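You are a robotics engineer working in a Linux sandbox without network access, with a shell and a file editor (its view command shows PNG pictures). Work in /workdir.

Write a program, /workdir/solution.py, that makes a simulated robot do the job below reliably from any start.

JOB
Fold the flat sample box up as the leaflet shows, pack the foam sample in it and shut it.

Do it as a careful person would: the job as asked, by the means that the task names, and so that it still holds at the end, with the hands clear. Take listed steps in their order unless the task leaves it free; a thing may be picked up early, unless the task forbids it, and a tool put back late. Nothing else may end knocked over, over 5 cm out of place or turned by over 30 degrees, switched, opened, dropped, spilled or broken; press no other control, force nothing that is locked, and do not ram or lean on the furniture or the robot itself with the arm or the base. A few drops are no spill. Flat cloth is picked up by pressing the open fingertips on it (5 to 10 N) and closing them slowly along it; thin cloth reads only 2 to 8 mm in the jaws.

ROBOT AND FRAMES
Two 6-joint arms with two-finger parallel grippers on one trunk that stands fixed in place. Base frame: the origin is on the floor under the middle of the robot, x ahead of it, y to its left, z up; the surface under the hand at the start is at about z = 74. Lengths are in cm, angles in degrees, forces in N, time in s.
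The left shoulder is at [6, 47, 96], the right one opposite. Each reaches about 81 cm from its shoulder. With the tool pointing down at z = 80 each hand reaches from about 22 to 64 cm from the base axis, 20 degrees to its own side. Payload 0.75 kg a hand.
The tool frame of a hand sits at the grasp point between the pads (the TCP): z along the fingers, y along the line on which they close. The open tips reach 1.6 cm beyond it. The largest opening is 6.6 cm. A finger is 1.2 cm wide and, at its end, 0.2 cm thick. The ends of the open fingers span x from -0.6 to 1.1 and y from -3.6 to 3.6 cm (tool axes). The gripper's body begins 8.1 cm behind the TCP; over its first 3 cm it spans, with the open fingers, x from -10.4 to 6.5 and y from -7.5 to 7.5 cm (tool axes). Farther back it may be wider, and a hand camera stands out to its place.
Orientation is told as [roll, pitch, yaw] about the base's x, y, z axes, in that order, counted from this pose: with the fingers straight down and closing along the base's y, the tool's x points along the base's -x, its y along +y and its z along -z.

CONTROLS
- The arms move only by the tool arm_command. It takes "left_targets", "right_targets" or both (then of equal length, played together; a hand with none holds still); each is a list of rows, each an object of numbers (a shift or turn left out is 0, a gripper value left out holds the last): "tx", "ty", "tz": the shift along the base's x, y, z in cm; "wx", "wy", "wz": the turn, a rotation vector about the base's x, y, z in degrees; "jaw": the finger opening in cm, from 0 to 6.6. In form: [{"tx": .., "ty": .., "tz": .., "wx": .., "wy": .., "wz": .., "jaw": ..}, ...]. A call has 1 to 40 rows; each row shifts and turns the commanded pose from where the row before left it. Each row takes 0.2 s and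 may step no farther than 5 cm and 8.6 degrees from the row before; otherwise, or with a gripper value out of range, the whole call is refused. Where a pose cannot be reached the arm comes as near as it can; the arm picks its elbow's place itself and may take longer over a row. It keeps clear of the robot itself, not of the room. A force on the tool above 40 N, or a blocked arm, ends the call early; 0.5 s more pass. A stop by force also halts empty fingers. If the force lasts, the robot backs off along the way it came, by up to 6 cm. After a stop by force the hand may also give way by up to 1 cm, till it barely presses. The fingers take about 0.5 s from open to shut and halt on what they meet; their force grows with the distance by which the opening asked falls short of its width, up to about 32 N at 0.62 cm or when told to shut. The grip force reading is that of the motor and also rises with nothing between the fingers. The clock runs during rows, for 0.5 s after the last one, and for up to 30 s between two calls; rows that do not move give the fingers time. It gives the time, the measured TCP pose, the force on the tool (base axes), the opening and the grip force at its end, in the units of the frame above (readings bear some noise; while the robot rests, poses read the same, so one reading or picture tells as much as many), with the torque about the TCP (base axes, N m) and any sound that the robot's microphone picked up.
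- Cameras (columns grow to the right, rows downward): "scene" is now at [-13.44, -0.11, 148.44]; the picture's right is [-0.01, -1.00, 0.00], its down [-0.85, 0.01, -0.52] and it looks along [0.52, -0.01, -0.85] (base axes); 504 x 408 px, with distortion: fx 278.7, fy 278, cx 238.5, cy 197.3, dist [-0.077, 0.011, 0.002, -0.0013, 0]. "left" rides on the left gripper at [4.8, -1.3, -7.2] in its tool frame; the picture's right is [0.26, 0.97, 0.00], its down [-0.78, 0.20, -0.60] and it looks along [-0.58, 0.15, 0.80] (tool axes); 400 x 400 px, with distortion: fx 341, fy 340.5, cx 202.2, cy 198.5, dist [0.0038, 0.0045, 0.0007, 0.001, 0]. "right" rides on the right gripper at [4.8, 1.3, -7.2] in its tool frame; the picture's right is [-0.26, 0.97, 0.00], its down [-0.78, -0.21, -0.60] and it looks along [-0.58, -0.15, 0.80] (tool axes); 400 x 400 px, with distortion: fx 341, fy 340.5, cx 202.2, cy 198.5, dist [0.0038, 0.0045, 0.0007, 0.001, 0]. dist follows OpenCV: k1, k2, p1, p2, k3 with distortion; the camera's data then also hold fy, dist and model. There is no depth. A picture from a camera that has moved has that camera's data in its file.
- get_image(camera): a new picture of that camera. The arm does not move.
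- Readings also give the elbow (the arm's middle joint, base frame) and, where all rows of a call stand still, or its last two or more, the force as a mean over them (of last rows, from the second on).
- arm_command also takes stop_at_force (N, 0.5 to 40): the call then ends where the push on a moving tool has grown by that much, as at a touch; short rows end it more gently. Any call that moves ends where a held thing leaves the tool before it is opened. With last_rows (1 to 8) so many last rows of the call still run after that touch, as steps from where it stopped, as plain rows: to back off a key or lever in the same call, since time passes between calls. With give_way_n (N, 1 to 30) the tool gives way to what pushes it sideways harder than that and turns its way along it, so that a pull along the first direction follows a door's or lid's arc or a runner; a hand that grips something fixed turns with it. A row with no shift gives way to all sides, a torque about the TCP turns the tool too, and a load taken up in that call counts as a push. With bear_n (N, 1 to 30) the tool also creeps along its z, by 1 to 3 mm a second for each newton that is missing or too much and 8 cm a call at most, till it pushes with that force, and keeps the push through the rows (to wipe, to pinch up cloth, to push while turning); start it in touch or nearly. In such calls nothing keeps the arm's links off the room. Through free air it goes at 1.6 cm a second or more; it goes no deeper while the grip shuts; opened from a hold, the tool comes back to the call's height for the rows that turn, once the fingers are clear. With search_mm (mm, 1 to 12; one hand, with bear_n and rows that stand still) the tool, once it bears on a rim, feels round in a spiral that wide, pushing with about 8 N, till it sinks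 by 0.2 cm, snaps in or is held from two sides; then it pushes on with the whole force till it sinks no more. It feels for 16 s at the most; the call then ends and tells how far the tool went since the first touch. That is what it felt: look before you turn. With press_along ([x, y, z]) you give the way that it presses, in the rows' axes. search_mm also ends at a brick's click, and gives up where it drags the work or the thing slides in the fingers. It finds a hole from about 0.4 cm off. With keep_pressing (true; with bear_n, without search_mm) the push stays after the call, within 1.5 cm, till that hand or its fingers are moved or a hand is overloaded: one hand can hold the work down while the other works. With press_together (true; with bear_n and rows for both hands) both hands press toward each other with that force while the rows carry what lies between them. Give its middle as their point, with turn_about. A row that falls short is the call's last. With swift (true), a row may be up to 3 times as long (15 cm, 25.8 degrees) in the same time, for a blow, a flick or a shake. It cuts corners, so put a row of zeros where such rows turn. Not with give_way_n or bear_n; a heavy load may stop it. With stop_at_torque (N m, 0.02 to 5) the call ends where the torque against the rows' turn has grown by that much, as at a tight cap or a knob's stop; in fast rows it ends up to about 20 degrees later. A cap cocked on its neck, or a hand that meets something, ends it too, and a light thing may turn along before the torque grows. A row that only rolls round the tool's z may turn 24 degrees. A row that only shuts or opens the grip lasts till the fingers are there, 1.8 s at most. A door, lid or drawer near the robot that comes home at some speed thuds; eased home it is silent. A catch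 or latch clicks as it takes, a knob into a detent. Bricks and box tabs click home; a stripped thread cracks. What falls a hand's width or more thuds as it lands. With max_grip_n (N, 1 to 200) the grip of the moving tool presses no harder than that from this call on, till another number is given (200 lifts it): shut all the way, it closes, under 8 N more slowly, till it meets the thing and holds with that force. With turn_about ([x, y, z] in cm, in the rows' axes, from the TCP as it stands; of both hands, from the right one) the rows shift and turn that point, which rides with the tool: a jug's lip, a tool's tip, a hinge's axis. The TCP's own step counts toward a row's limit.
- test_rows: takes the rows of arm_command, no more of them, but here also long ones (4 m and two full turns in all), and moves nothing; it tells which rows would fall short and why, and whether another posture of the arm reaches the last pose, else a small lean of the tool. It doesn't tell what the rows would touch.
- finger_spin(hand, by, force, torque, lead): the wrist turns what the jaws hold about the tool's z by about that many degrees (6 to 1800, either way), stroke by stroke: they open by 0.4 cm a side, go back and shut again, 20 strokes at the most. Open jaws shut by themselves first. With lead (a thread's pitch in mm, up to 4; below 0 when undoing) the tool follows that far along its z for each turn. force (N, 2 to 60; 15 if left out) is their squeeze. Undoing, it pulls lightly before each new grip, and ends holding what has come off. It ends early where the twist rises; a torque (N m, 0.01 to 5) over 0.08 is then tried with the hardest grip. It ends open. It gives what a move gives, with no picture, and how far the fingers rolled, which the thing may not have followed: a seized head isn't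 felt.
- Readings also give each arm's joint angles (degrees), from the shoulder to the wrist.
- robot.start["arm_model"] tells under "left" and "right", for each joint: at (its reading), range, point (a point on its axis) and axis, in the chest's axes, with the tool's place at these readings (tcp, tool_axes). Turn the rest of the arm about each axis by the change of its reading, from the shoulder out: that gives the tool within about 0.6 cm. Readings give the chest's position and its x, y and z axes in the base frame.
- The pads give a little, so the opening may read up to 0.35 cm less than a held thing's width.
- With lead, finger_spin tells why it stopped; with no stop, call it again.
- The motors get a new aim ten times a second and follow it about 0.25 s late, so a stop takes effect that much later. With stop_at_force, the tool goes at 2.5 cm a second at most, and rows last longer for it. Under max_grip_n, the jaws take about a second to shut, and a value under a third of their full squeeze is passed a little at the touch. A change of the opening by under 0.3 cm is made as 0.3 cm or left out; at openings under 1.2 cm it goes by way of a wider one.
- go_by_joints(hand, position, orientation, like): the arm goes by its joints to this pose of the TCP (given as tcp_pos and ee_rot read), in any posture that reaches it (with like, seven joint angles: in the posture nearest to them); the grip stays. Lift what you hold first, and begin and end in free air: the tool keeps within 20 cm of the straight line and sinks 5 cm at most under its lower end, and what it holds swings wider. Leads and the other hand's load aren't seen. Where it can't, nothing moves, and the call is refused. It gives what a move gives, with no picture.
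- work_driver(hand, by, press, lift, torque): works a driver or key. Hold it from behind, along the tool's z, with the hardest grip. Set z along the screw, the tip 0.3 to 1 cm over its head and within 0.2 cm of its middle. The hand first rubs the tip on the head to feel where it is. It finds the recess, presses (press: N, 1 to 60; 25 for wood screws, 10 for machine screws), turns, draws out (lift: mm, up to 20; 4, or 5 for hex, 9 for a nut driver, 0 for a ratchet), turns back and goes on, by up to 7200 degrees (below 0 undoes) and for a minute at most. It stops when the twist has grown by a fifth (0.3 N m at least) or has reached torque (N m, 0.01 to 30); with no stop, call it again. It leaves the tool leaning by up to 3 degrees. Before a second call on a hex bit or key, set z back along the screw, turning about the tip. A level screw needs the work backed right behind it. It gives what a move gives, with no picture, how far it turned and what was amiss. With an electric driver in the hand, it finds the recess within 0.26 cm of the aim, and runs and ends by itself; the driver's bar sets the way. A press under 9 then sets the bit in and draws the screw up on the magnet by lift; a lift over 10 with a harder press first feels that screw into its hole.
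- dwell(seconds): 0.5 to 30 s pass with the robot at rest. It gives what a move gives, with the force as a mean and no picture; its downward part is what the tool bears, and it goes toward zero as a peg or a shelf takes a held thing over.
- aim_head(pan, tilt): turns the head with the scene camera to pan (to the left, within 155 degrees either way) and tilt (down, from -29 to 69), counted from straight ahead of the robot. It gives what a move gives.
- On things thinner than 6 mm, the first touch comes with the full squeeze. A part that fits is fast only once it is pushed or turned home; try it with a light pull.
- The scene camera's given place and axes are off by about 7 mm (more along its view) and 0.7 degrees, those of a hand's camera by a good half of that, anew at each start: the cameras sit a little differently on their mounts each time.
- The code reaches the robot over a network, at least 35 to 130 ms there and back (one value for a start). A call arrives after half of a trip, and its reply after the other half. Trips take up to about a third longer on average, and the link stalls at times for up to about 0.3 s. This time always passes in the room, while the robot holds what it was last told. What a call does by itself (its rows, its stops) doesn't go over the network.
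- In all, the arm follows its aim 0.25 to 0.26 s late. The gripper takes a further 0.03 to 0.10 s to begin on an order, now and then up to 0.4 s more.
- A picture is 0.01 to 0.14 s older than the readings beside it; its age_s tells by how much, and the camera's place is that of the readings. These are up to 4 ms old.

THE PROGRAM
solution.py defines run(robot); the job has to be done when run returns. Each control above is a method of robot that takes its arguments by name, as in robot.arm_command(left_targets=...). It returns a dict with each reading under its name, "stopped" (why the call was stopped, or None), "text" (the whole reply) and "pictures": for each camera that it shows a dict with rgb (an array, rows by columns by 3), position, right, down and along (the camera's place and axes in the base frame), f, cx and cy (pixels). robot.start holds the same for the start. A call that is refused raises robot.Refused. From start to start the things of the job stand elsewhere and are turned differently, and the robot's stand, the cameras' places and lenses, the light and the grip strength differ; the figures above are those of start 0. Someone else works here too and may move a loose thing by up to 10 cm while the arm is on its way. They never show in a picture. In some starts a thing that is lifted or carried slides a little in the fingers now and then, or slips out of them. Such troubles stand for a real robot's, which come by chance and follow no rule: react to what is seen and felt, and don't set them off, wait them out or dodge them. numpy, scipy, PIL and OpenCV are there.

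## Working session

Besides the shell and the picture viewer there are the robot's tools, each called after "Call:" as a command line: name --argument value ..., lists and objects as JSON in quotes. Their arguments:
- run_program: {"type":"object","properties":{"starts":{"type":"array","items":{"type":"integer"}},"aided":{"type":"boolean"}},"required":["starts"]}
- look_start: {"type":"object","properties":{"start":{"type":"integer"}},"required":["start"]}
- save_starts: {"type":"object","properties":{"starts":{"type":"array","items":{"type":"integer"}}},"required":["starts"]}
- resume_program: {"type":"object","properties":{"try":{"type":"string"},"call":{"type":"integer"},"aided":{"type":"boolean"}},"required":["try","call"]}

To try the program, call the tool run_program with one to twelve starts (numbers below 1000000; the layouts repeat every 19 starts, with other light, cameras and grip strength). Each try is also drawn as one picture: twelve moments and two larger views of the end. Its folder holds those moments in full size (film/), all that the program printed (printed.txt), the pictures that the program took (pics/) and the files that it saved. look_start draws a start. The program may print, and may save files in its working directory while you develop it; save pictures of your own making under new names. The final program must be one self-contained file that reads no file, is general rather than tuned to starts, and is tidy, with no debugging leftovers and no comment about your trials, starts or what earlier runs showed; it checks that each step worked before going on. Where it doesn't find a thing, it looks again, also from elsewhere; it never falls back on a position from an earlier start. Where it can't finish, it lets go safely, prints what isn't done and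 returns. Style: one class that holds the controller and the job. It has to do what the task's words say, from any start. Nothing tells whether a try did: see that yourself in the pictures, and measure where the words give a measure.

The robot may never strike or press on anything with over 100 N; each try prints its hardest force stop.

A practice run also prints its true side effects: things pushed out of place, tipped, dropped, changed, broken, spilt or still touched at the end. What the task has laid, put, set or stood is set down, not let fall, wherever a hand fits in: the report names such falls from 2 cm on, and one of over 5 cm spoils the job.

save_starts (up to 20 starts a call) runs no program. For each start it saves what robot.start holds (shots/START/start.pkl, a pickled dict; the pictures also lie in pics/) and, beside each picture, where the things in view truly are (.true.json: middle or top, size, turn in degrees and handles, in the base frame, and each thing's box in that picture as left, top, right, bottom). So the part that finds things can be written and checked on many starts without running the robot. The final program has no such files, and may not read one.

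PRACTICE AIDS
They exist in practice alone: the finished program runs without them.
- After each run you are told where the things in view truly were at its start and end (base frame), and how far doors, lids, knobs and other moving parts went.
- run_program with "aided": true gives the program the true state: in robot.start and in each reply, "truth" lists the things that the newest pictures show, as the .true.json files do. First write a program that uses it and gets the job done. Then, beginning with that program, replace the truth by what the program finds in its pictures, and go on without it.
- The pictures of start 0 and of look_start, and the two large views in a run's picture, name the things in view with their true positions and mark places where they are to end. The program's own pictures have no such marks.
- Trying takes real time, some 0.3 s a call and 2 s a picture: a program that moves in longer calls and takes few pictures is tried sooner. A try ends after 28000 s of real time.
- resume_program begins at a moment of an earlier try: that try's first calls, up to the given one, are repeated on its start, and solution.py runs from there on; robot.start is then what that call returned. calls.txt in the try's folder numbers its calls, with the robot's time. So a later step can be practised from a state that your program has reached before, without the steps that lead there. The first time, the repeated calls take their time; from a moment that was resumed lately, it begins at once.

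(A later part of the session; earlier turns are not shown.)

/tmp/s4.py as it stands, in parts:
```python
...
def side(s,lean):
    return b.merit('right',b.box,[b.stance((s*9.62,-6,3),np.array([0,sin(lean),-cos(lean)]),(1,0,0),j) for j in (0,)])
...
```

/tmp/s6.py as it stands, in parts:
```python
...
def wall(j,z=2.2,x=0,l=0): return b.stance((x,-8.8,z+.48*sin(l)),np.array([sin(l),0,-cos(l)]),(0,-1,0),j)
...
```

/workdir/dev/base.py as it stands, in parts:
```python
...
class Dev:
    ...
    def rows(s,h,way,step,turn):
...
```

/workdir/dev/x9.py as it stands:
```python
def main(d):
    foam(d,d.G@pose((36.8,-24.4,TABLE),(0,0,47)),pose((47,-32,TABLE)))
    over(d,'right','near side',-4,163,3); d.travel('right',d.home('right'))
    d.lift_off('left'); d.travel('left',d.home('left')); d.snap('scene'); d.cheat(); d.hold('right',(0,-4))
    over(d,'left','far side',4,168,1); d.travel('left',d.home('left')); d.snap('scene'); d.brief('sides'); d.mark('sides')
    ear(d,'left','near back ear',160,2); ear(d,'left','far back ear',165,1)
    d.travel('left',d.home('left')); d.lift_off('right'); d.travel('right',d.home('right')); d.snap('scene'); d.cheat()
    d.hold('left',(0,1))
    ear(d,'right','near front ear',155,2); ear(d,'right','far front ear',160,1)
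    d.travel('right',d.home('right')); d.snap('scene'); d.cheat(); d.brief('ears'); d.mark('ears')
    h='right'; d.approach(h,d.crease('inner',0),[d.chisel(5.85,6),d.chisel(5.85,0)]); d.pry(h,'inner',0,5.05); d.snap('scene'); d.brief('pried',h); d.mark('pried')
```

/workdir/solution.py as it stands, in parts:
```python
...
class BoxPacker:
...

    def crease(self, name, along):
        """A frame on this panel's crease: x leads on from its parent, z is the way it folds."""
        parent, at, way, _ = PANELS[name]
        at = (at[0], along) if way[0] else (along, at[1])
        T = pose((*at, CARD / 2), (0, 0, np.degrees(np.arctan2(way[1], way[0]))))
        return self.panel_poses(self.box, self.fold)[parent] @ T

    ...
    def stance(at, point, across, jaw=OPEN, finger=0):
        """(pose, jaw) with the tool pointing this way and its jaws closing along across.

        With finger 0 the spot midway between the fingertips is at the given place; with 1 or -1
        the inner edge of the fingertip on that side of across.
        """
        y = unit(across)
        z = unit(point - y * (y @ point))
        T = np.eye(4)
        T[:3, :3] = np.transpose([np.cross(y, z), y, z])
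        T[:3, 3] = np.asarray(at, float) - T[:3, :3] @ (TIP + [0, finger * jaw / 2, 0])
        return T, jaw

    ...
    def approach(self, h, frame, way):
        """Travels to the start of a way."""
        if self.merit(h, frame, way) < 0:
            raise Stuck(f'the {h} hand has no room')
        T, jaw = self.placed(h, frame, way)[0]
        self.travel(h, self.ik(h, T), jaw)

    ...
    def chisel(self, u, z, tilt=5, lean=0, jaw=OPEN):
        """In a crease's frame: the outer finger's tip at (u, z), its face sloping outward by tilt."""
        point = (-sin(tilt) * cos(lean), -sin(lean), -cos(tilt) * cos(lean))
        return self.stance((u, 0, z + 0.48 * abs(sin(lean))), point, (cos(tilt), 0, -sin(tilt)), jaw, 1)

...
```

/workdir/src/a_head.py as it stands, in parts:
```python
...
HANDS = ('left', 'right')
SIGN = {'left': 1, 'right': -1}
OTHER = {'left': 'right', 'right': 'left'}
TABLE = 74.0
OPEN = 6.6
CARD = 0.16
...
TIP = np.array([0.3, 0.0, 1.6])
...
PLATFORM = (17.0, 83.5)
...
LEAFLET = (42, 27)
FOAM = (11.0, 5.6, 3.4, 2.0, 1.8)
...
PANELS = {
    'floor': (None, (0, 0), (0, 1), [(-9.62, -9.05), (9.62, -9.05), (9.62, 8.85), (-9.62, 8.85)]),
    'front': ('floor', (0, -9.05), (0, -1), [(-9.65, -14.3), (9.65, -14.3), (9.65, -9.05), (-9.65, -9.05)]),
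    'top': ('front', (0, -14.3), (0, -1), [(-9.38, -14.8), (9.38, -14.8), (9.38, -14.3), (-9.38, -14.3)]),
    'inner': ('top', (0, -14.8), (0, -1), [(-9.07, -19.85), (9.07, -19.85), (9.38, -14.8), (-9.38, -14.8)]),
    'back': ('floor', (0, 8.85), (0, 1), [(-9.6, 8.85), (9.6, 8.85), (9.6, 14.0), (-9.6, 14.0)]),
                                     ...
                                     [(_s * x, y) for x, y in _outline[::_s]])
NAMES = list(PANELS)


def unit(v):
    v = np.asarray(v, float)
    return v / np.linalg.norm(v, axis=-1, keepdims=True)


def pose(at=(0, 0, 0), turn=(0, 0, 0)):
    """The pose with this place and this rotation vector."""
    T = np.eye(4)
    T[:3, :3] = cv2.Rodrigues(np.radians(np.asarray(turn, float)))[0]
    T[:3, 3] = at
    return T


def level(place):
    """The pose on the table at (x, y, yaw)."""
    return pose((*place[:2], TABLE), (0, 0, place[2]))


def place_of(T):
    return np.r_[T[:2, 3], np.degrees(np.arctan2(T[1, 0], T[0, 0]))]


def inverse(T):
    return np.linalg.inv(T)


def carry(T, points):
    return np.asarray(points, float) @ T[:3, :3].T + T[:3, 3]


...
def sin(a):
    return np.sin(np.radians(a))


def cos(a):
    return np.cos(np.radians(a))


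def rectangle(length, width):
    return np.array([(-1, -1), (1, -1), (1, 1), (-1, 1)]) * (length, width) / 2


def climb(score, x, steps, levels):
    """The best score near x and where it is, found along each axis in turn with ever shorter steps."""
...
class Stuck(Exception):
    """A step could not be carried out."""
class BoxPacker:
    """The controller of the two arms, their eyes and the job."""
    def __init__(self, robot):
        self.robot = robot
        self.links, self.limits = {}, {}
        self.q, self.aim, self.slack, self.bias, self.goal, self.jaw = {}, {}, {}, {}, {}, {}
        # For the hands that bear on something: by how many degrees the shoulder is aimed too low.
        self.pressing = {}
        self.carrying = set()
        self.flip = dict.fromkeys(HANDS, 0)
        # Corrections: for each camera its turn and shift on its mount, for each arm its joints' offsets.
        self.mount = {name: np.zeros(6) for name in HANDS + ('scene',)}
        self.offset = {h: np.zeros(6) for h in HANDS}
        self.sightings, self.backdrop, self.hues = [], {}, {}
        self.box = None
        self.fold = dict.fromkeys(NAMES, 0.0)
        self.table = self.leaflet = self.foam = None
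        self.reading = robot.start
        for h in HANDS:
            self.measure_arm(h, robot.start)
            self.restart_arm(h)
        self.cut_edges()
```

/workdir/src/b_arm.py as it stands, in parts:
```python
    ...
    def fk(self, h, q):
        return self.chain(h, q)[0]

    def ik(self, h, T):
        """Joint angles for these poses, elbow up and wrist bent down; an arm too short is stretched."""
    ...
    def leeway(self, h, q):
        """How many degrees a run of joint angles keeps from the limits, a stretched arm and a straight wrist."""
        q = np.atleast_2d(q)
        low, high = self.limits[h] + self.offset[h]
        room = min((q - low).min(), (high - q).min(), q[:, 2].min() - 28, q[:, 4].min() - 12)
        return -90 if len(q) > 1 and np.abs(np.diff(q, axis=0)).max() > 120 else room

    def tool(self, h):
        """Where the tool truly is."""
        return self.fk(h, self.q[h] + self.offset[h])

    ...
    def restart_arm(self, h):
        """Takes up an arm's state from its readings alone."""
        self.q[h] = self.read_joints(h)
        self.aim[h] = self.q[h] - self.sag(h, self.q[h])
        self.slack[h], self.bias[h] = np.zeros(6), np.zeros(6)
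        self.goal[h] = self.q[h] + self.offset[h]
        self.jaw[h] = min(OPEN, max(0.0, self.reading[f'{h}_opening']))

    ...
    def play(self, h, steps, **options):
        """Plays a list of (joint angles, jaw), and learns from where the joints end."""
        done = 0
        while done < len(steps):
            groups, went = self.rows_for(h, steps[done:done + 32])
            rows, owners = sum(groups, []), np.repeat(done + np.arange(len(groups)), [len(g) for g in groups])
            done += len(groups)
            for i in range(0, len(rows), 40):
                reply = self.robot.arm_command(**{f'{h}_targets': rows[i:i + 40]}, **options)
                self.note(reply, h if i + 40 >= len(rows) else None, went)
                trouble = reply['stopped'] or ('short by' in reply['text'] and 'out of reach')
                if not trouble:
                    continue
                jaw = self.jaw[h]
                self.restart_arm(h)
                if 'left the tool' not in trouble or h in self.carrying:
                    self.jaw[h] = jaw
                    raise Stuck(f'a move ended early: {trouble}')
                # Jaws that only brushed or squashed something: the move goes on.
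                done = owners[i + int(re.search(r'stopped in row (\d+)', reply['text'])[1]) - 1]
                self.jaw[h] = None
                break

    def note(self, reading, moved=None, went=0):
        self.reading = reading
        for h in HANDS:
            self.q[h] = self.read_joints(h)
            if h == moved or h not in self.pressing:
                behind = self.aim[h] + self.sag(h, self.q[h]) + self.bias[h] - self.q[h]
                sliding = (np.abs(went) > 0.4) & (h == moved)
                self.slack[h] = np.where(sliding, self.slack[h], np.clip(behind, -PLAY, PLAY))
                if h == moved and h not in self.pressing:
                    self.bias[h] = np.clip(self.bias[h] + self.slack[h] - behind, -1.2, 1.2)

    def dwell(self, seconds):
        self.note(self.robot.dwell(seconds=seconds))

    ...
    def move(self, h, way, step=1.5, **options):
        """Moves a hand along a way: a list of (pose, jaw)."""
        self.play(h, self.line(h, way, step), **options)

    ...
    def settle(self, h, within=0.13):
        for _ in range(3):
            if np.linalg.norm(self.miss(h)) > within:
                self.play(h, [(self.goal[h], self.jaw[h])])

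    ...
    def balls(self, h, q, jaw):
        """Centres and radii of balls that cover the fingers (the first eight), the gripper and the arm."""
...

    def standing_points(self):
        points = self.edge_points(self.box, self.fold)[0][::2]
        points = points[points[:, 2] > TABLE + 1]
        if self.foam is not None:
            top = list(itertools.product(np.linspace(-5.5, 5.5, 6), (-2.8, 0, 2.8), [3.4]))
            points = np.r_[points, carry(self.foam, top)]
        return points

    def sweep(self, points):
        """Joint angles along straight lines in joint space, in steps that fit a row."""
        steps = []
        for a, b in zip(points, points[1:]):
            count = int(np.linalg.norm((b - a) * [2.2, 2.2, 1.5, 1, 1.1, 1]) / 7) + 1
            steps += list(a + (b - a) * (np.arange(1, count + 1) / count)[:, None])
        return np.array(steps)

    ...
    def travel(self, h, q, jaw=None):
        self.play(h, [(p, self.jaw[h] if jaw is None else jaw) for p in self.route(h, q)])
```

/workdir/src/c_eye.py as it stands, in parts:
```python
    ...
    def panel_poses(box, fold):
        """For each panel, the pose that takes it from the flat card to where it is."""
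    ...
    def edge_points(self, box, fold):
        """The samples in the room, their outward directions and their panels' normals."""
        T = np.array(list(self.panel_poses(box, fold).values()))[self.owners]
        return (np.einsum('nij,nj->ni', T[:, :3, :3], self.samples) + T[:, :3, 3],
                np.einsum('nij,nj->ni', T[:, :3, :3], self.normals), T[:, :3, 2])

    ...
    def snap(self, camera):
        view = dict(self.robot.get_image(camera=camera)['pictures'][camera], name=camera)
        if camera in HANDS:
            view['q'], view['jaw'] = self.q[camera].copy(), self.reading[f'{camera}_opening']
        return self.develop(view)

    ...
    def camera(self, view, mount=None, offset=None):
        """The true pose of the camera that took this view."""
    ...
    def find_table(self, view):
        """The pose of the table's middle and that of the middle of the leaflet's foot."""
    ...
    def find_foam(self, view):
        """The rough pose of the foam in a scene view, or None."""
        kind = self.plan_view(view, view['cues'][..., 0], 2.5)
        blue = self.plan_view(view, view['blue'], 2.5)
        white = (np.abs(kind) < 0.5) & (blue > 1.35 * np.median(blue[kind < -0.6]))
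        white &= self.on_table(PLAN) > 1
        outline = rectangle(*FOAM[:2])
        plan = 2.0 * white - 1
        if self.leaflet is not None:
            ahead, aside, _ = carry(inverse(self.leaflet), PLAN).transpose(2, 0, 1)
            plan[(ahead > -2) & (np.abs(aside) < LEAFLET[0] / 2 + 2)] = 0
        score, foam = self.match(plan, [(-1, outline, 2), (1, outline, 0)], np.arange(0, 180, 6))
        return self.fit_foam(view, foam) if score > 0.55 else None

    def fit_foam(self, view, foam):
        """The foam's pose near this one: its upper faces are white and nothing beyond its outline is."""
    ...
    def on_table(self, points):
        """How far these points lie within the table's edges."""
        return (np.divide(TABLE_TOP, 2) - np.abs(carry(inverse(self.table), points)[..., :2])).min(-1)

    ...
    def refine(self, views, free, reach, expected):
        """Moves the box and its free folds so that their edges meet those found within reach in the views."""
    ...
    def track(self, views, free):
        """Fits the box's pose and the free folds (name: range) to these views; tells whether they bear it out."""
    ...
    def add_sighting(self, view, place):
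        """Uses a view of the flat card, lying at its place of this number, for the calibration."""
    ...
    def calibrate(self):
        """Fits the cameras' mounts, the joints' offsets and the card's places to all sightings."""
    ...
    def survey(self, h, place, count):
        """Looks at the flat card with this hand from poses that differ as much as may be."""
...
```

```bash
cd /workdir; for r in 026 027 028; do echo "## $r"; sed -n '/^def main/,$p' runs/${r}*/solution.py; cat runs/${r}*/out.txt | sed 's/ j6.[56][0-9]*\/[0-9.]*//g; s/  */ /g; s/\[ /[/g; s/ \]/]/g;s/[fn]s=[0-9]* [fn]fe=[0-9]* [fn]be=[0-9]*//g' | cut -c1-170; done; echo; cat runs/059*/out.txt | sed 's/ j6.[56][0-9]*\/[0-9.]*//g; s/  */ /g; s/\[ /[/g; s/ \]/]/g;s/[fn]s=[0-9]* [fn]fe=[0-9]* [fn]be=[0-9]*//g' | cut -c1-200; cat dev/x3.py | tail -16
```

```text
## 026
def main(d):
    h='right'; d.cheat(); F=d.crease('front',0)
    def upper(p,t,j): return d.chisel(*(p+j*np.array([cos(t),-sin(t)])),t,0,j)
    def both(f):
        p=spot(90,f); v=p-(CARD/2,3.3)
        return upper(p,max(0,np.degrees(np.arctan2(v[1],-v[0]))),np.hypot(v[0],max(v[1],0)))
    way=[d.chisel(12,5,50),d.chisel(11.8,.25,50),d.chisel(9.4,.25,50)]
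    w1=[d.chisel(*spot(a,f),50,0,j) for a,f,j in ((0,18,OPEN),(10,22,OPEN),(22,26,OPEN),(35,30,3),(48,35,0))]
    w2=[upper(spot(a,f),t,j) for a,f,t,j in ((60,40,52,2),(72,46,54,4.5),(84,52,54,5.4))]
    w3=[both(f) for f in (60,75,90,105,120,135,150,165,178)]
    d.p(d.merit(h,F,way+w1+w2+w3),[round(d.room(h,d.ik(h,T),j),1) for T,j in d.placed(h,F,way+w1+w2+w3)])
    d.approach(h,F,way+w1+w2+w3); d.go(h,F,way[1:2]); d.settle(h); d.go(h,F,way[2:],.8); d.brief('under',h)
    for k,w in enumerate(w1+w2+w3):
        d.go(h,F,[w],.7); d.brief(f'{k}',h)
        if 'sound' in d.reading['text']: d.p([l for l in d.reading['text'].split('\n') if 'sound' in l])
    d.go(h,F,[(w3[-1][0],0)]); d.brief('shut',h); d.p([l for l in d.reading['text'].split('\n') if 'sound' in l])
    d.go(h,F,[(w3[-1][0],2)]); d.brief('open',h); d.lift_off(h); d.brief('off',h); d.snap(h); d.travel(h,d.home(h)); d.snap('scene'); d.brief('front',h); d.mark('front')
0.2917992837975607 [np.float64(8.1), np.float64(3.4), np.float64(3.4), np.float64(4.3), np.float64(6.1), np.float64(8.1), np.float64(8.5), np.float64(8.6), np.float64(8.1
Traceback (most recent call last):
 File "solution.py", line 798, in run
 try: main(d)
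 ~~~~^^^
 File "solution.py", line 817, in main
 d.approach(h,F,way+w1+w2+w3); d.go(h,F,way[1:2]); d.settle(h); d.go(h,F,way[2:],.8); d.brief('under',h)
 ~~~~^^^^^^^^^^^^^^^^
 File "solution.py", line 684, in go
 self.move({h: self.placed(h, frame, way)}, step)
 ~~~~~~~~~^^^^^^^^^^^^^^^^^^^^^^^^^^^^^^^^^^^^^^^
 File "solution.py", line 276, in move
 self.play({h: self.line(h, way, step) for h, way in ways.items()}, **options)
 ~~~~~~~~~^^^^^^^^^^^^^^^^^^^^^^^^^^^^^^^^^^^^^^^^^^^^^^^^^^^^^^^^^^^^^^^^^^^^
 File "solution.py", line 245, in play
 raise Stuck(f'a move ended early: {trouble}')
<run_path>.Stuck: a move ended early: stopped in row 4 (right hand): the force on the tool passed its limit at 40 N (the readings are from after the stop); the commanded 

end 214 449.2
## 027
def main(d):
    h='right'; d.cheat(); F=d.crease('front',0)
    def upper(p,t,j): return d.chisel(*(p+j*np.array([cos(t),-sin(t)])),t,0,j)
    def both(f):
        p=spot(90,f); v=p-(CARD/2,3.3)
        return upper(p,max(0,np.degrees(np.arctan2(v[1],-v[0]))),np.hypot(v[0],max(v[1],0)))
    way=[d.chisel(12,5,50),d.chisel(11.8,.65,50),d.chisel(9.6,.65,50)]
    w1=[d.chisel(*spot(a,f),50,0,j) for a,f,j in ((0,18,OPEN),(10,22,OPEN),(22,26,OPEN),(35,30,3),(48,35,0))]
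    w2=[upper(spot(a,f),t,j) for a,f,t,j in ((60,40,52,2),(72,46,54,4.5),(84,52,54,5.4))]
    w3=[both(f) for f in (60,75,90,105,120,135,150,165,178)]
    d.p(d.merit(h,F,way+w1+w2+w3),[float(round(d.room(h,d.ik(h,T),j),1)) for T,j in d.placed(h,F,way+w1+w2+w3)])
    d.approach(h,F,way+w1+w2+w3); d.go(h,F,way[1:2]); d.settle(h); d.go(h,F,way[2:],.8); d.brief('under',h)
    for k,w in enumerate(w1+w2+w3):
        d.go(h,F,[w],.7); d.brief(f'{k}',h)
        if 'sound' in d.reading['text']: d.p([l for l in d.reading['text'].split('\n') if 'sound' in l])
    d.go(h,F,[(w3[-1][0],0)]); d.brief('shut',h); d.p([l for l in d.reading['text'].split('\n') if 'sound' in l])
    d.go(h,F,[(w3[-1][0],2)]); d.brief('open',h); d.lift_off(h); d.brief('off',h); d.snap(h); d.travel(h,d.home(h)); d.snap('scene'); d.brief('front',h); d.mark('front')
0.2917992837975607 [8.1, 3.8, 3.8, 4.3, 6.1, 8.1, 8.5, 8.6, 8.1, 6.7, 5.9, 5.5, 5.2, 4.6, 3.5, 1.8, 0.4, 0.3, 0.5, 0.8]
under #214 r:[-0.2 -16.44 3.06] miss[0.15 -0.01 0.2] box [36.3 2. -0.8] inner=18  
0 #215 r:[0.11 -16.22 4.] miss[-0.16 0.08 -0.24] box [36.3 2. -0.8] front=2 top=1 inner=19  
1 #216 r:[-0.05 -15.57 5.71] miss[-0. -0.1 -0.12] box [36.3 2. -0.8] front=9 top=4 inner=25  
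2 #217 r:[-0.18 -14.75 7.42] miss[0.12 0.08 0.13] box [36.3 2. -0.8] front=17 top=6 inner=29  
3 #218 r:[-0.1 -14.38 7.86] miss[0.04 0.11 0.08] j3.0/0.4 box [36.3 2. -0.8] front=30 top=8 inner=33  
4 #219 r:[-0.07 -13.66 7.99] miss[0.01 0.41 0.11] j0.68/33.4 box [36.3 2.1 -0.8] front=37 top=11 inner=38  
5 #220 r:[-0.09 -11.52 8.08] miss[0.02 -0.24 -0.09] j2.13/4.7 box [36.3 2.1 -0.8] front=53 top=9 inner=34  
6 #221 r:[-0.12 -10.33 7.07] miss[0.05 0.09 -0.01] j4.52/0.0 box [36.3 2.1 -0.8] front=63 top=2 inner=20  
7 #222 r:[-0.21 -8.41 5.8] miss[0.13 0.05 0.41] j5.47/0.3 box [36.3 2.1 -0.8] front=76 inner=19  
8 #223 r:[-0.16 -7.3 5.84] miss[0.08 -0.01 -0.3] j5.55/3.3 box [36.3 2. -0.8] front=91 top=-5 inner=8  
Traceback (most recent call last):
 File "solution.py", line 798, in run
 try: main(d)
 ~~~~^^^
 File "solution.py", line 819, in main
 d.go(h,F,[w],.7); d.brief(f'{k}',h)
 ~~~~^^^^^^^^^^^^
 File "solution.py", line 684, in go
 self.move({h: self.placed(h, frame, way)}, step)
 ~~~~~~~~~^^^^^^^^^^^^^^^^^^^^^^^^^^^^^^^^^^^^^^^
 File "solution.py", line 276, in move
 self.play({h: self.line(h, way, step) for h, way in ways.items()}, **options)
 ~~~~~~~~~^^^^^^^^^^^^^^^^^^^^^^^^^^^^^^^^^^^^^^^^^^^^^^^^^^^^^^^^^^^^^^^^^^^^
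 File "solution.py", line 245, in play
 raise Stuck(f'a move ended early: {trouble}')
<run_path>.Stuck: a move ended early: stopped in row 2 (right hand): the held thing left the tool; the commanded pose is now the measured one

end 224 460.1
## 028
def main(d):
    h='right'; d.cheat(); F=d.crease('front',0)
    def upper(p,t,j): return d.chisel(*(p+j*e(-t)),t,0,j)
    def both(f,a):
        p=spot(a,f); v=p-3.3*e(a)-(CARD/2,0)
        return upper(p,max(0,np.degrees(np.arctan2(v[1],-v[0]))),np.hypot(v[0],max(v[1],0)))
    way=[d.chisel(12,5,50),d.chisel(11.8,.65,50),d.chisel(9.6,.65,50)]
    w1=[d.chisel(*spot(a,f),50) for a,f in ((0,18),(10,28),(20,36),(35,44),(50,50),(65,55),(80,60))]
    d.approach(h,F,way+w1+[both(f,88) for f in (60,120,178)]); d.go(h,F,way[1:2]); d.settle(h); d.go(h,F,way[2:],.8); d.brief('under',h)
    for k,w in enumerate(w1): d.go(h,F,[w],.7); d.brief(f'{k}',h)
    d.go(h,F,[d.chisel(*spot(50,45),50),d.chisel(12,8,50),upper(np.array([8,7.6]),52,5.4)]); d.brief('back',h); d.mark('half')
    w2=[upper(spot(a,f),52,5.4) for a,f in ((45,30),(60,45),(72,54),(81,60))]
    w3=[both(f,a) for f,a in ((65,85),(80,85),(95,85),(110,85),(125,85),(140,86),(155,88),(168,90),(178,90))]
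    for k,w in enumerate(w2+w3): d.go(h,F,[w],.7); d.brief(f'{k}',h); snd(d)
    d.mark('down')
    d.go(h,F,[(w3[-1][0],0)]); d.brief('shut',h); snd(d)
    d.go(h,F,[(w3[-1][0],2)]); d.brief('open',h); d.lift_off(h); d.brief('off',h); d.snap(h); d.travel(h,d.home(h)); d.snap('scene'); d.brief('front',h); d.mark('front')
under #214 r:[-0.19 -16.45 3.01] miss[0.14 -0.01 0.25] box [36.3 2. -0.8] inner=18  
0 #215 r:[0.01 -16.2 4.02] miss[-0.06 0.06 -0.27] box [36.3 2. -0.8] front=3 top=1 inner=19  
1 #216 r:[-0.21 -15.46 5.96] miss[0.16 0.01 -0.02] box [36.3 2. -0.8] front=10 top=4 inner=25  
2 #217 r:[-0.27 -14.48 7.53] miss[0.22 0.16 0.21] box [36.3 2. -0.8] front=17 top=7 inner=32  
3 #218 r:[-0.11 -12.22 9.62] miss[0.04 0.01 0.04] box [36.3 2. -0.8] front=34 top=10 inner=37  
4 #219 r:[-0.15 -9.99 10.42] miss[0.08 0.2 0.35] box [36.3 2. -0.8] front=52 top=10 inner=36  
5 #220 r:[-0.26 -7.28 11.03] miss[0.18 0.01 0.08] box [36.3 2. -0.8] front=74 top=8 inner=32  
6 #221 r:[-0.13 -4.75 10.62] miss[0.04 -0.06 0.07] box [36.3 2. -0.8] front=91 top=9 inner=34  
back #222 r:[-0.18 -18.85 5.32] miss[0.08 0.23 0.24] j5.4/0.0 box [36.3 2. -0.6] front=43 top=1 inner=20  
== half call 222 t=461 cpu=1
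0 #223 r:[-0.3 -15.6 5.76] miss[0.2 -0.02 -0.11] j5.4/0.1 box [36.3 2. -0.6] front=51 top=2 inner=20  
1 #224 r:[-0.07 -12.41 6.48] miss[-0.03 -0.01 0.11] j5.4/0.1 box [36.3 2. -0.6] front=72 top=2 inner=21  
2 #225 r:[-0.26 -10.21 6.36] miss[0.17 0.16 0.12] j5.4/0.1 box [36.3 2. -0.6] front=86 top=3 inner=23  
3 #226 r:[-0.13 -8.6 5.83] miss[0.04 0.17 0.16] j5.36/0.0 box [36.3 2. -0.6] front=92 top=8 inner=32  
4 #227 r:[-0.03 -7.63 5.69] miss[-0.07 -0.03 -0.17] j5.4/0.0 box [36.3 2. -0.6] front=95 top=11 inner=38  
5 #228 r:[-0.08 -7.21 5.43] miss[-0.02 -0.24 -0.37] j5.09/0.1 box [36.3 2. -0.6] front=98 top=13 inner=43  
6 #229 r:[-0.09 -7.22 5.14] miss[-0.02 -0.13 -0.57] j4.52/1.1 box [36.3 2. -0.6] front=97 top=19 inner=54  
7 #230 r:[-0.02 -7.13 5.35] miss[-0.08 -0.25 -1.29] j4.1/0.1 box [36.3 2. -0.6] front=97 top=25 inner=50  
Traceback (most recent call last):
 File "solution.py", line 798, in run
 try: main(d)
 ~~~~^^^
 File "solution.py", line 821, in main
 for k,w in enumerate(w2+w3): d.go(h,F,[w],.7); d.brief(f'{k}',h); snd(d)
 ~~~~^^^^^^^^^^^^
 File "solution.py", line 684, in go
 self.move({h: self.placed(h, frame, way)}, step)
 ~~~~~~~~~^^^^^^^^^^^^^^^^^^^^^^^^^^^^^^^^^^^^^^^
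 File "solution.py", line 276, in move
 self.play({h: self.line(h, way, step) for h, way in ways.items()}, **options)
 ~~~~~~~~~^^^^^^^^^^^^^^^^^^^^^^^^^^^^^^^^^^^^^^^^^^^^^^^^^^^^^^^^^^^^^^^^^^^^
 File "solution.py", line 245, in play
 raise Stuck(f'a move ended early: {trouble}')
<run_path>.Stuck: a move ended early: stopped in row 3 (right hand): the force on the tool passed its limit at 40 N (the readings are from after the stop); the commanded 

end 231 473.7

88 #224 r:[4.46 -7.25 5.46] miss[0.04 -0.12 -0.42] j5.24/0.3 box [36.3 2. -0.6] front=92 top=14 inner=58  
w4 5.7 #225 r:[4.33 -7.75 5.46] miss[0.17 -0.03 0.22] j6.0/1.2 box [36.3 2. -0.6] front=86 top=11 inner=57  
w5 5.1 #226 r:[4.25 -7.43 5.14] miss[0.24 -0.2 -0.02] j5.36/0.5 box [36.3 2. -0.6] front=91 top=12 inner=63  
w6 4.5 #227 r:[4.29 -7.34 4.62] miss[0.2 -0.24 0.04] j4.79/0.6 box [36.3 2. -0.6] front=90 top=13 inner=79  
w7 4.1 #228 r:[4.33 -7.37 4.54] miss[0.17 -0.22 -0.3] j4.48/0.0 box [36.3 2. -0.6] front=91 top=12 inner=85  
w8 3.5 #229 r:[4.31 -7.42 3.92] miss[0.18 -0.19 -0.22] j3.88/0.0 box [36.3 2. -0.6] front=90 top=11 inner=106  
w9 2.8 #230 r:[4.3 -7.51 3.62] miss[0.19 -0.39 -0.49] j3.34/6.1 box [36.3 2. -0.6] front=90 top=13 inner=113  
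w10 2.0 #231 r:[4.34 -7.67 3.08] miss[0.17 -0.53 -0.48] j2.96/7.2 box [36.3 2. -0.8] front=90 top=20 inner=116  
pinch #233 r:[4.32 -8.14 2.77] miss[0.31 -0.53 -0.37] j2.13/5.8 box [36.2 1.9 -1.1] front=90 top=28 inner=122  
alone #235 r:[4.27 -8.81 2.24] miss[0.33 0.01 0.16] j0.65/13.3 box [36.2 2. -0.6] front=90 top=51 inner=128  
1.3559908872377102
over #240 l:[-9.26 -8.52 6.33] miss[0.02 -0.08 0.15] j3.5/0.1 r:[4.27 -8.86 2.17] miss[0.33 0.06 0.23] j0.53/11.2 box [36.2 2. -0.6] front=90 top=55 inner=125  
== over call 242 t=488 cpu=1
p0.5 #243 l:[-9.42 -8.61 5.28] miss[0.18 0.03 0.09] j3.46/0.0 box [36.2 2. -0.5] front=90 top=55 inner=124  
[-7.7 -8.62 5.39]
[-0.8, -0.2, 7.4]
p2.5 #244 l:[-9.38 -8.88 5.24] miss[0.12 0.38 0.14] j3.46/0.1 box [36.2 2. -0.3] z 74.7 tilt 4 front=90 top=56 inner=124 back=-3 lid=-2  
[-7.63 -8.98 5.36]
[-6.7, 13.5, 17.5]
p4 #245 l:[-9.37 -8.93 5.25] miss[0.1 0.43 0.13] j3.46/0.1 box [36.2 2. -0.3] z 74.7 tilt 4 front=90 top=56 inner=123 back=-3 lid=-2  
[-7.62 -9.04 5.37]
[-4.2, 1.4, 24.1]
z1.9 #246 l:[-9.37 -8.91 5.22] miss[0.06 0.43 0.16] j3.46/0.1 r:[4.34 -9. 2.08] miss[0.19 0.21 -0.18] j0.61/13.0 box [36.2 2. -0.2] z 74.7 tilt 4 front=90 top=59 inner=121 back=-3 lid=-2  
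[-4.2, 5.3, 27.5] [1.2, -2.2, 15.0]
z1.3 #247 l:[-9.28 -8.84 5.17] miss[-0. 0.37 0.21] j3.46/0.1 r:[4.43 -9. 2.] miss[0.13 0.13 -0.7] j0.61/12.7 box [36.1 2. 0.1] z 74.6 tilt 3 front=90 top=67 inner=113 back=-3 lid=-2  
[-4.1, 5.8, 26.4] [-14.9, -21.1, 16.4]
z0.7 #248 l:[-9.29 -8.64 5.02] miss[-0.08 0.26 0.36] j3.46/0.0 r:[4.41 -8.93 1.72] miss[0.06 0.02 -1.02] j0.61/12.9 box [36.1 2. 0.7] z 74.4 tilt 2 front=90 top=91 inner=90 back=-2 lid=-2  
['heard: click, click']
[-3.0, 4.1, 26.3] [-3.6, -7.8, 19.1]
done #250 box [36.1 2.1 0.9] front=90 top=89 inner=90  
== latched call 250 t=497 cpu=1
end 250 497.0
    d.pressing[h]=press; d.go(h,[S(L+.6,0)],flip,.5); t0=tip()
    d.go(h,[S(L-pre,0)],flip,.5); t1=tip(); a1=d.true_fold()['far side']
    d.pressing[h]=0; d.go(h,[S(L-pre,.6)],flip,step); a=d.true_fold()['far side']; t2=tip()
    if a>2: d.go(h,[S(L-pre-.13,1.25)],flip,step)
    a2=d.true_fold()['far side']; t3=tip()
    d.pressing.pop(h); d.go(h,[S(L+.8,1.5)],flip); b=d.true_fold()['far side']
    d.p('c',chisel,'pre',pre,'l',lean,'pr',press,'from',a0,'|',t1,round(a1,1),t2[1].round(2),round(a,1),t3[1].round(2),round(a2,1),round(b,1))
    if b>.25:
        d.go(h,[S(L-1,1.3)],flip); d.pressing[h]=.6; d.go(h,[S(L-1,.1)],flip); d.pressing.pop(h); d.go(h,[S(L-1,1),S(L+.6,1)],flip)
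def main(d):
    h='left'; d.snap('scene'); d.cheat()
    for k in range(4):
        for c in (5,15):
            for pre in (.35,.65,1.0):
                side(d,h,1,-1,c,pre,0,k%2)
    d.brief('end')
```

```bash
cd /workdir; cp -r src /tmp/src_old; python3 - <<'E'
s=open('src/c_eye.py').read()
a=s.index("    def crease(self") if "    def crease(self" in s else None
print(a, s[-300:])
E
head -5 src/d_hand.py
cat > src/d_hand.py <<'E'

    # ------------------------------------------------------------------ ways: lists of (pose, jaw) in the box's frame

    def crease(self, name, along, folds=None):
        """A frame on this panel's crease: x leads on from its parent, z is the way it folds."""
        parent, at, way, _ = PANELS[name]
        at = (at[0], along) if way[0] else (along, at[1])
        T = pose((*at, CARD / 2), (0, 0, np.degrees(np.arctan2(way[1], way[0]))))
        return self.panel_poses(np.eye(4), {**self.fold, **(folds or {})})[parent] @ T

    @staticmethod
    def stance(at, point, across, jaw=OPEN, finger=0):
        """(pose, jaw) with the tool pointing this way and its jaws closing along across.

        With finger 0 the spot midway between the fingertips is at the given place; with 1 or -1
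        the inner edge of the fingertip on that side of across.
        """
        y = unit(across)
        z = unit(point - y * (y @ point))
        T = np.eye(4)
        T[:3, :3] = np.transpose([np.cross(y, z), y, z])
        T[:3, 3] = np.asarray(at, float) - T[:3, :3] @ (TIP + [0, finger * jaw / 2, 0])
        return T, jaw

    def chisel(self, u, z, tilt=5, lean=0, jaw=OPEN):
        """In a crease's frame: the outer finger's tip at (u, z), its face sloping outward by tilt."""
        point = (-sin(tilt) * cos(lean), -sin(lean), -cos(tilt) * cos(lean))
        return self.stance((u, 0, z + 0.48 * abs(sin(lean))), point, (cos(tilt), 0, -sin(tilt)), jaw, 1)

    def holding_way(self, h, at, height=CARD, lean=32):
        """Both fingertips come down on this spot, with the tool leaning to its own side."""
        point = (0, -SIGN[h] * sin(lean), -cos(lean))
        return [self.stance((*at, height + 0.48 * sin(lean) + z), point, (1, 0, 0)) for z in (max(8 - height, 4), 1, 0)]

    def pinching_way(self, h, wall, along, heights=(8, 2.3), jaw=4):
        """The jaws come down astride a standing wall."""
        if wall == 'front':
            return [self.stance((along, -8.8, z), (0, 0, -1), (0, -1, 0), jaw) for z in heights]
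        x = PANELS[wall][1][0] * (1 + 0.24 * cos(self.fold[wall]))
        return [self.stance((x, along, z), (0, -SIGN[h] * sin(20), -cos(20)), (1, 0, 0), jaw) for z in heights]

    def prying_way(self, name, along, bite=0.9):
        """A fingertip comes down beside a flat panel's edge, bears on it, takes it up in an arc and leaves it."""
        length, table = WIDTH[name], -CARD / 2
        spots = [(length + 0.8, z) for z in (7, 0.6, table)] + [(length - bite, table)]
        spots += [((length - bite) * cos(a), table + length * sin(a)) for a in (8, 16, 24, 32, 40)]
        return within(self.crease(name, along), [self.chisel(*p) for p in spots + [(length + 0.8, spots[-1][1])]])

    def sweeping_way(self, h, name, along, angles):
        """The outer finger's face takes a side by its edge through these angles, then its tip pushes it over."""
        length, lean, way = WIDTH[name], 20 * SIGN[h] * PANELS[name][2][0], []
        for a in angles:
            if a <= 90:
                u, z = length * cos(a) - sin(5) - 0.3 * cos(a), max(length * sin(a) - 1.1, 0.1)
            else:
                u, z = (length - 1.1) * cos(a) + CARD / 2, (length - 1.1) * sin(a) - cos(a) * CARD / 2
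            way.append(self.chisel(u, z, 5 * np.clip((130 - a) / 40, 0, 1), lean * np.clip((a - 30) / 60, 0, 1)))
        return within(self.crease(name, along), way)

    def rolling_way(self, name, angles, jaw=0, depth=1.7, folds=None):
        """The jaws straddle the end of an ear or a wing and go round its crease with it."""
        parent, at, way, outline = PANELS[name]
        along = 29.3 if 'wing' in name else np.sign(at[0]) * 14.64
        inward = np.mean(outline, 0) - ((at[0], along) if way[0] else (along, at[1]))
        down = np.sign(way[0] * inward[1] - way[1] * inward[0])
        frame = self.crease(name, along, folds if 'wing' in name else {parent: 88})
        grip, _ = self.stance((3.5, down * depth, 0), (0, down, 0), (0, 0, 1))
        return [(frame @ pose(turn=(0, -a, 0)) @ grip, jaw) for a in angles]

    @staticmethod
    def inner_spot(front, inner, reach):
        """In the front crease's frame: a spot on the outer face of the inner wall, at these folds."""
        return (5.25 * heading(front) + 0.5 * heading(front + 0.3 * inner) + reach * heading(front + inner)
                + CARD / 2 * heading(front + inner - 90))[::2]

    def lifting_way(self):
        """A finger slips under the inner wall, which stands ajar, lifts the front wall by it and draws back."""
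        spots = [(12, 5), (11.8, 0.65), (9.6, 0.65)]
        spots += [self.inner_spot(*folds, 3.7) for folds in ((0, 18), (10, 28), (20, 36), (35, 44), (50, 50),
                                                             (65, 55), (80, 60), (50, 45))]
        return within(self.crease('front', PINCH), [self.chisel(*p, 50) for p in spots + [(12, 8)]])

    def tucking_way(self):
        """One finger backs the front wall while the other takes the inner wall over its top and down inside."""
        def stance(spot, tilt, jaw):
            return self.chisel(*(spot + jaw * heading(-tilt)[::2]), tilt, 0, jaw)

        way = [stance(self.inner_spot(front, inner, 4.6), 55, 6.4)
               for front, inner in ((35, 20), (43, 21), (62, 23), (80, 26), (87, 36), (89, 50), (88, 62))]
        for front, inner, reach, spare in ((85, 74, 4.5, 0), (83, 88, 4.4, 0), (81, 72, 4.4, 0.3), (82, 86, 4.1, 0.3),
                                           (83, 98, 3.9, 0.3), (84, 110, 3.8, 0.3), (86, 125, 3.8, 0.3),
                                           (87, 140, 3.6, 0.3), (88, 155, 3.5, 0.3)):
            spot = self.inner_spot(front, inner, reach)
            u, z = spot - 3.5 * heading(front)[::2] - (CARD / 2, 0)
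            T, jaw = stance(spot, max(0, np.degrees(np.arctan2(z, -u))), np.hypot(u, max(z, 0)))
            way.append((T, min(OPEN, jaw + spare)))
        return within(self.crease('front', PINCH), way) + self.pinching_way('right', 'front', PINCH, [2.4], 0.9)

    def latching_way(self, y=-8.5):
        """One fingertip of the left hand comes down on the top of the doubled wall, near its end."""
        point, across = np.array([sin(4), -sin(24), -cos(24)]), (cos(4), 0, sin(4))
        return [self.stance((-7.5, y, z), point, across, 3.5, 1) for z in (9, 6.6, 5.5)]

    def flap_way(self, states, jaw=0, reach=1.5):
        """The jaws on the lid's flap, for each of these folds of (back wall, lid, flap)."""
        return within(self.crease('back', 0), [
            self.stance(5.15 * heading(back) + 17.15 * heading(back + lid) + reach * heading(back + lid + flap),
                        -heading(back + lid + flap), heading(back + lid + flap - 90), jaw) for back, lid, flap in states])

    def raising_way(self):
        """A finger waits at the flap's end and goes under it; the jaws grip it and take the lid up and back."""
        way = within(self.crease('back', 0), [self.chisel(u, z, 50) for u, z in ((28, 5), (28, 0.65), (23.5, 0.65))])
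        return way + self.flap_way([(5, 3, 32)], 3) + self.flap_way(
            [(5, 3, 32), (30, 10, 10), (60, 10, 5), (80, 8, 2), (92, 3, 0), (75, 3, 2), (55, 3, 5)])

    def pushing_way(self, states):
        """The fingertips on the lid's outer face, for each of these (back wall, lid, reach along it, gap to it)."""
        way = []
        for back, lid, reach, gap in states:
            spot = 5.15 * heading(back) + reach * heading(back + lid) + gap * heading(back + lid - 90)
            lean = np.interp(back + lid, (20, 40, 80, 120), (50, 55, 55, 45))
            way.append(self.stance(spot + 0.3 * heading(150 - lean), -heading(90 - lean), (0, 1, 0), 3))
        return within(self.crease('back', 0), way)

    def closing_way(self, back, lid):
        """The left hand catches the lid from beneath, stands it up and tilts it over the tray."""
        states = [(back, lid, 21, 0), (back, lid, 19.3, 3), (back, lid, 15.8, 1.8)]
        states += [s for s in ((35, 0, 15.5, 0), (50, 0, 15.3, 0), (70, 0, 13.8, 0), (80, 0, 8.8, 0), (90, 10, 8, 0),
                               (90, 30, 8, 0)) if s[0] + s[1] > back + lid + 5]
        return self.pushing_way(states + [(90, 45, 8, 0), (90, 58, 8, 0), (90, 64, 10, 0), (90, 67, 11, 0)])

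    def nudging_way(self, spots):
        """The right hand's fingertips at these (y, z) by the front wall, to push the flap in over it."""
        return [self.stance((0, y, z), (0, sin(45), -cos(45)), (1, 0, 0)) for y, z in spots]

    def foam_way(self, heights, jaw=OPEN):
        """In the foam's frame: the jaws across its width."""
        return [self.stance((0, 0, z), (0, 0, -1), (0, 1, 0), jaw) for z in heights]

    # ------------------------------------------------------------------ handling

    def placed(self, h, way, frame=None):
        """A way as one in the room, with the hand's fingers swapped if so chosen."""
        swap = pose((2 * TIP[0], 0, 0), (0, 0, 180)) if self.flip[h] else np.eye(4)
        return [((self.box if frame is None else frame) @ T @ swap, jaw) for T, jaw in way]

    def joints(self, h, way, frame=None):
        return self.ik(h, [T for T, _ in self.placed(h, way, frame)])

    def merit(self, h, way, frame=None, then=(), other=None):
        """How much room this way leaves, to itself and then to the other hand's ways; the fingers' better order is chosen."""
        merits = [-np.inf]
        for self.flip[h] in (0, 1):
            q = self.joints(h, way, frame)
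            merit = self.leeway(h, q) / 3
            if merit > max(merits):
                merit = min(merit, self.room(h, q, max(jaw for _, jaw in way), other))
            for theirs in then:
                if merit > max(merits):
                    merit = min(merit, self.merit(OTHER[h], theirs, frame, other=q[-1]))
            merits.append(merit)
        self.flip[h] = int(np.argmax(merits[1:]))
        return max(merits)

    def approach(self, h, way, frame=None, then=()):
        """Travels to the start of a way."""
        if self.merit(h, way, frame, then) < 0:
            raise Stuck(f'the {h} hand has no room')
        self.travel(h, self.joints(h, way[:1], frame)[0], way[0][1])

    def go(self, h, way, step=1.5, frame=None, **options):
        self.move(h, self.placed(h, way, frame), step, **options)

    def look(self, free=None, hand=None):
        """Looks where the box is and how the free folds (name: range) stand."""
        for _ in range(2):
            views = [self.snap(camera) for camera in ('scene', hand) if camera]
            good, bad = self.track(views, free or {})
            if good > 60 and bad < 0.35 * good:
                return views[0]
        raise Stuck('the box does not look as it should')

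    def check_place(self):
        """Looks again, with a hand about to touch the box, whether it still lies where it did."""
        before = place_of(self.box)
        self.look()
        if np.abs((place_of(self.box) - before) / (2, 2, 6)).max() > 1:
            raise Stuck('the box has moved')

    def hold(self, h, way, then=(), push=1.4):
        """Holds the box down along a holding way."""
        self.approach(h, way, then=then)
        self.check_place()
        self.go(h, way[:2], 2.5)
        self.settle(h)
        self.pressing[h] = 0
        self.go(h, way[2:3], 0.6)
        self.pressing[h] = push
        self.play(h, [(self.goal[h], OPEN)])

    def pinch(self, h, way, then=()):
        """Takes hold of a wall along a pinching way."""
        self.approach(h, way, then=then)
        self.check_place()
        self.go(h, way[:2])
        self.settle(h)
        self.go(h, [(way[1][0], 0)])

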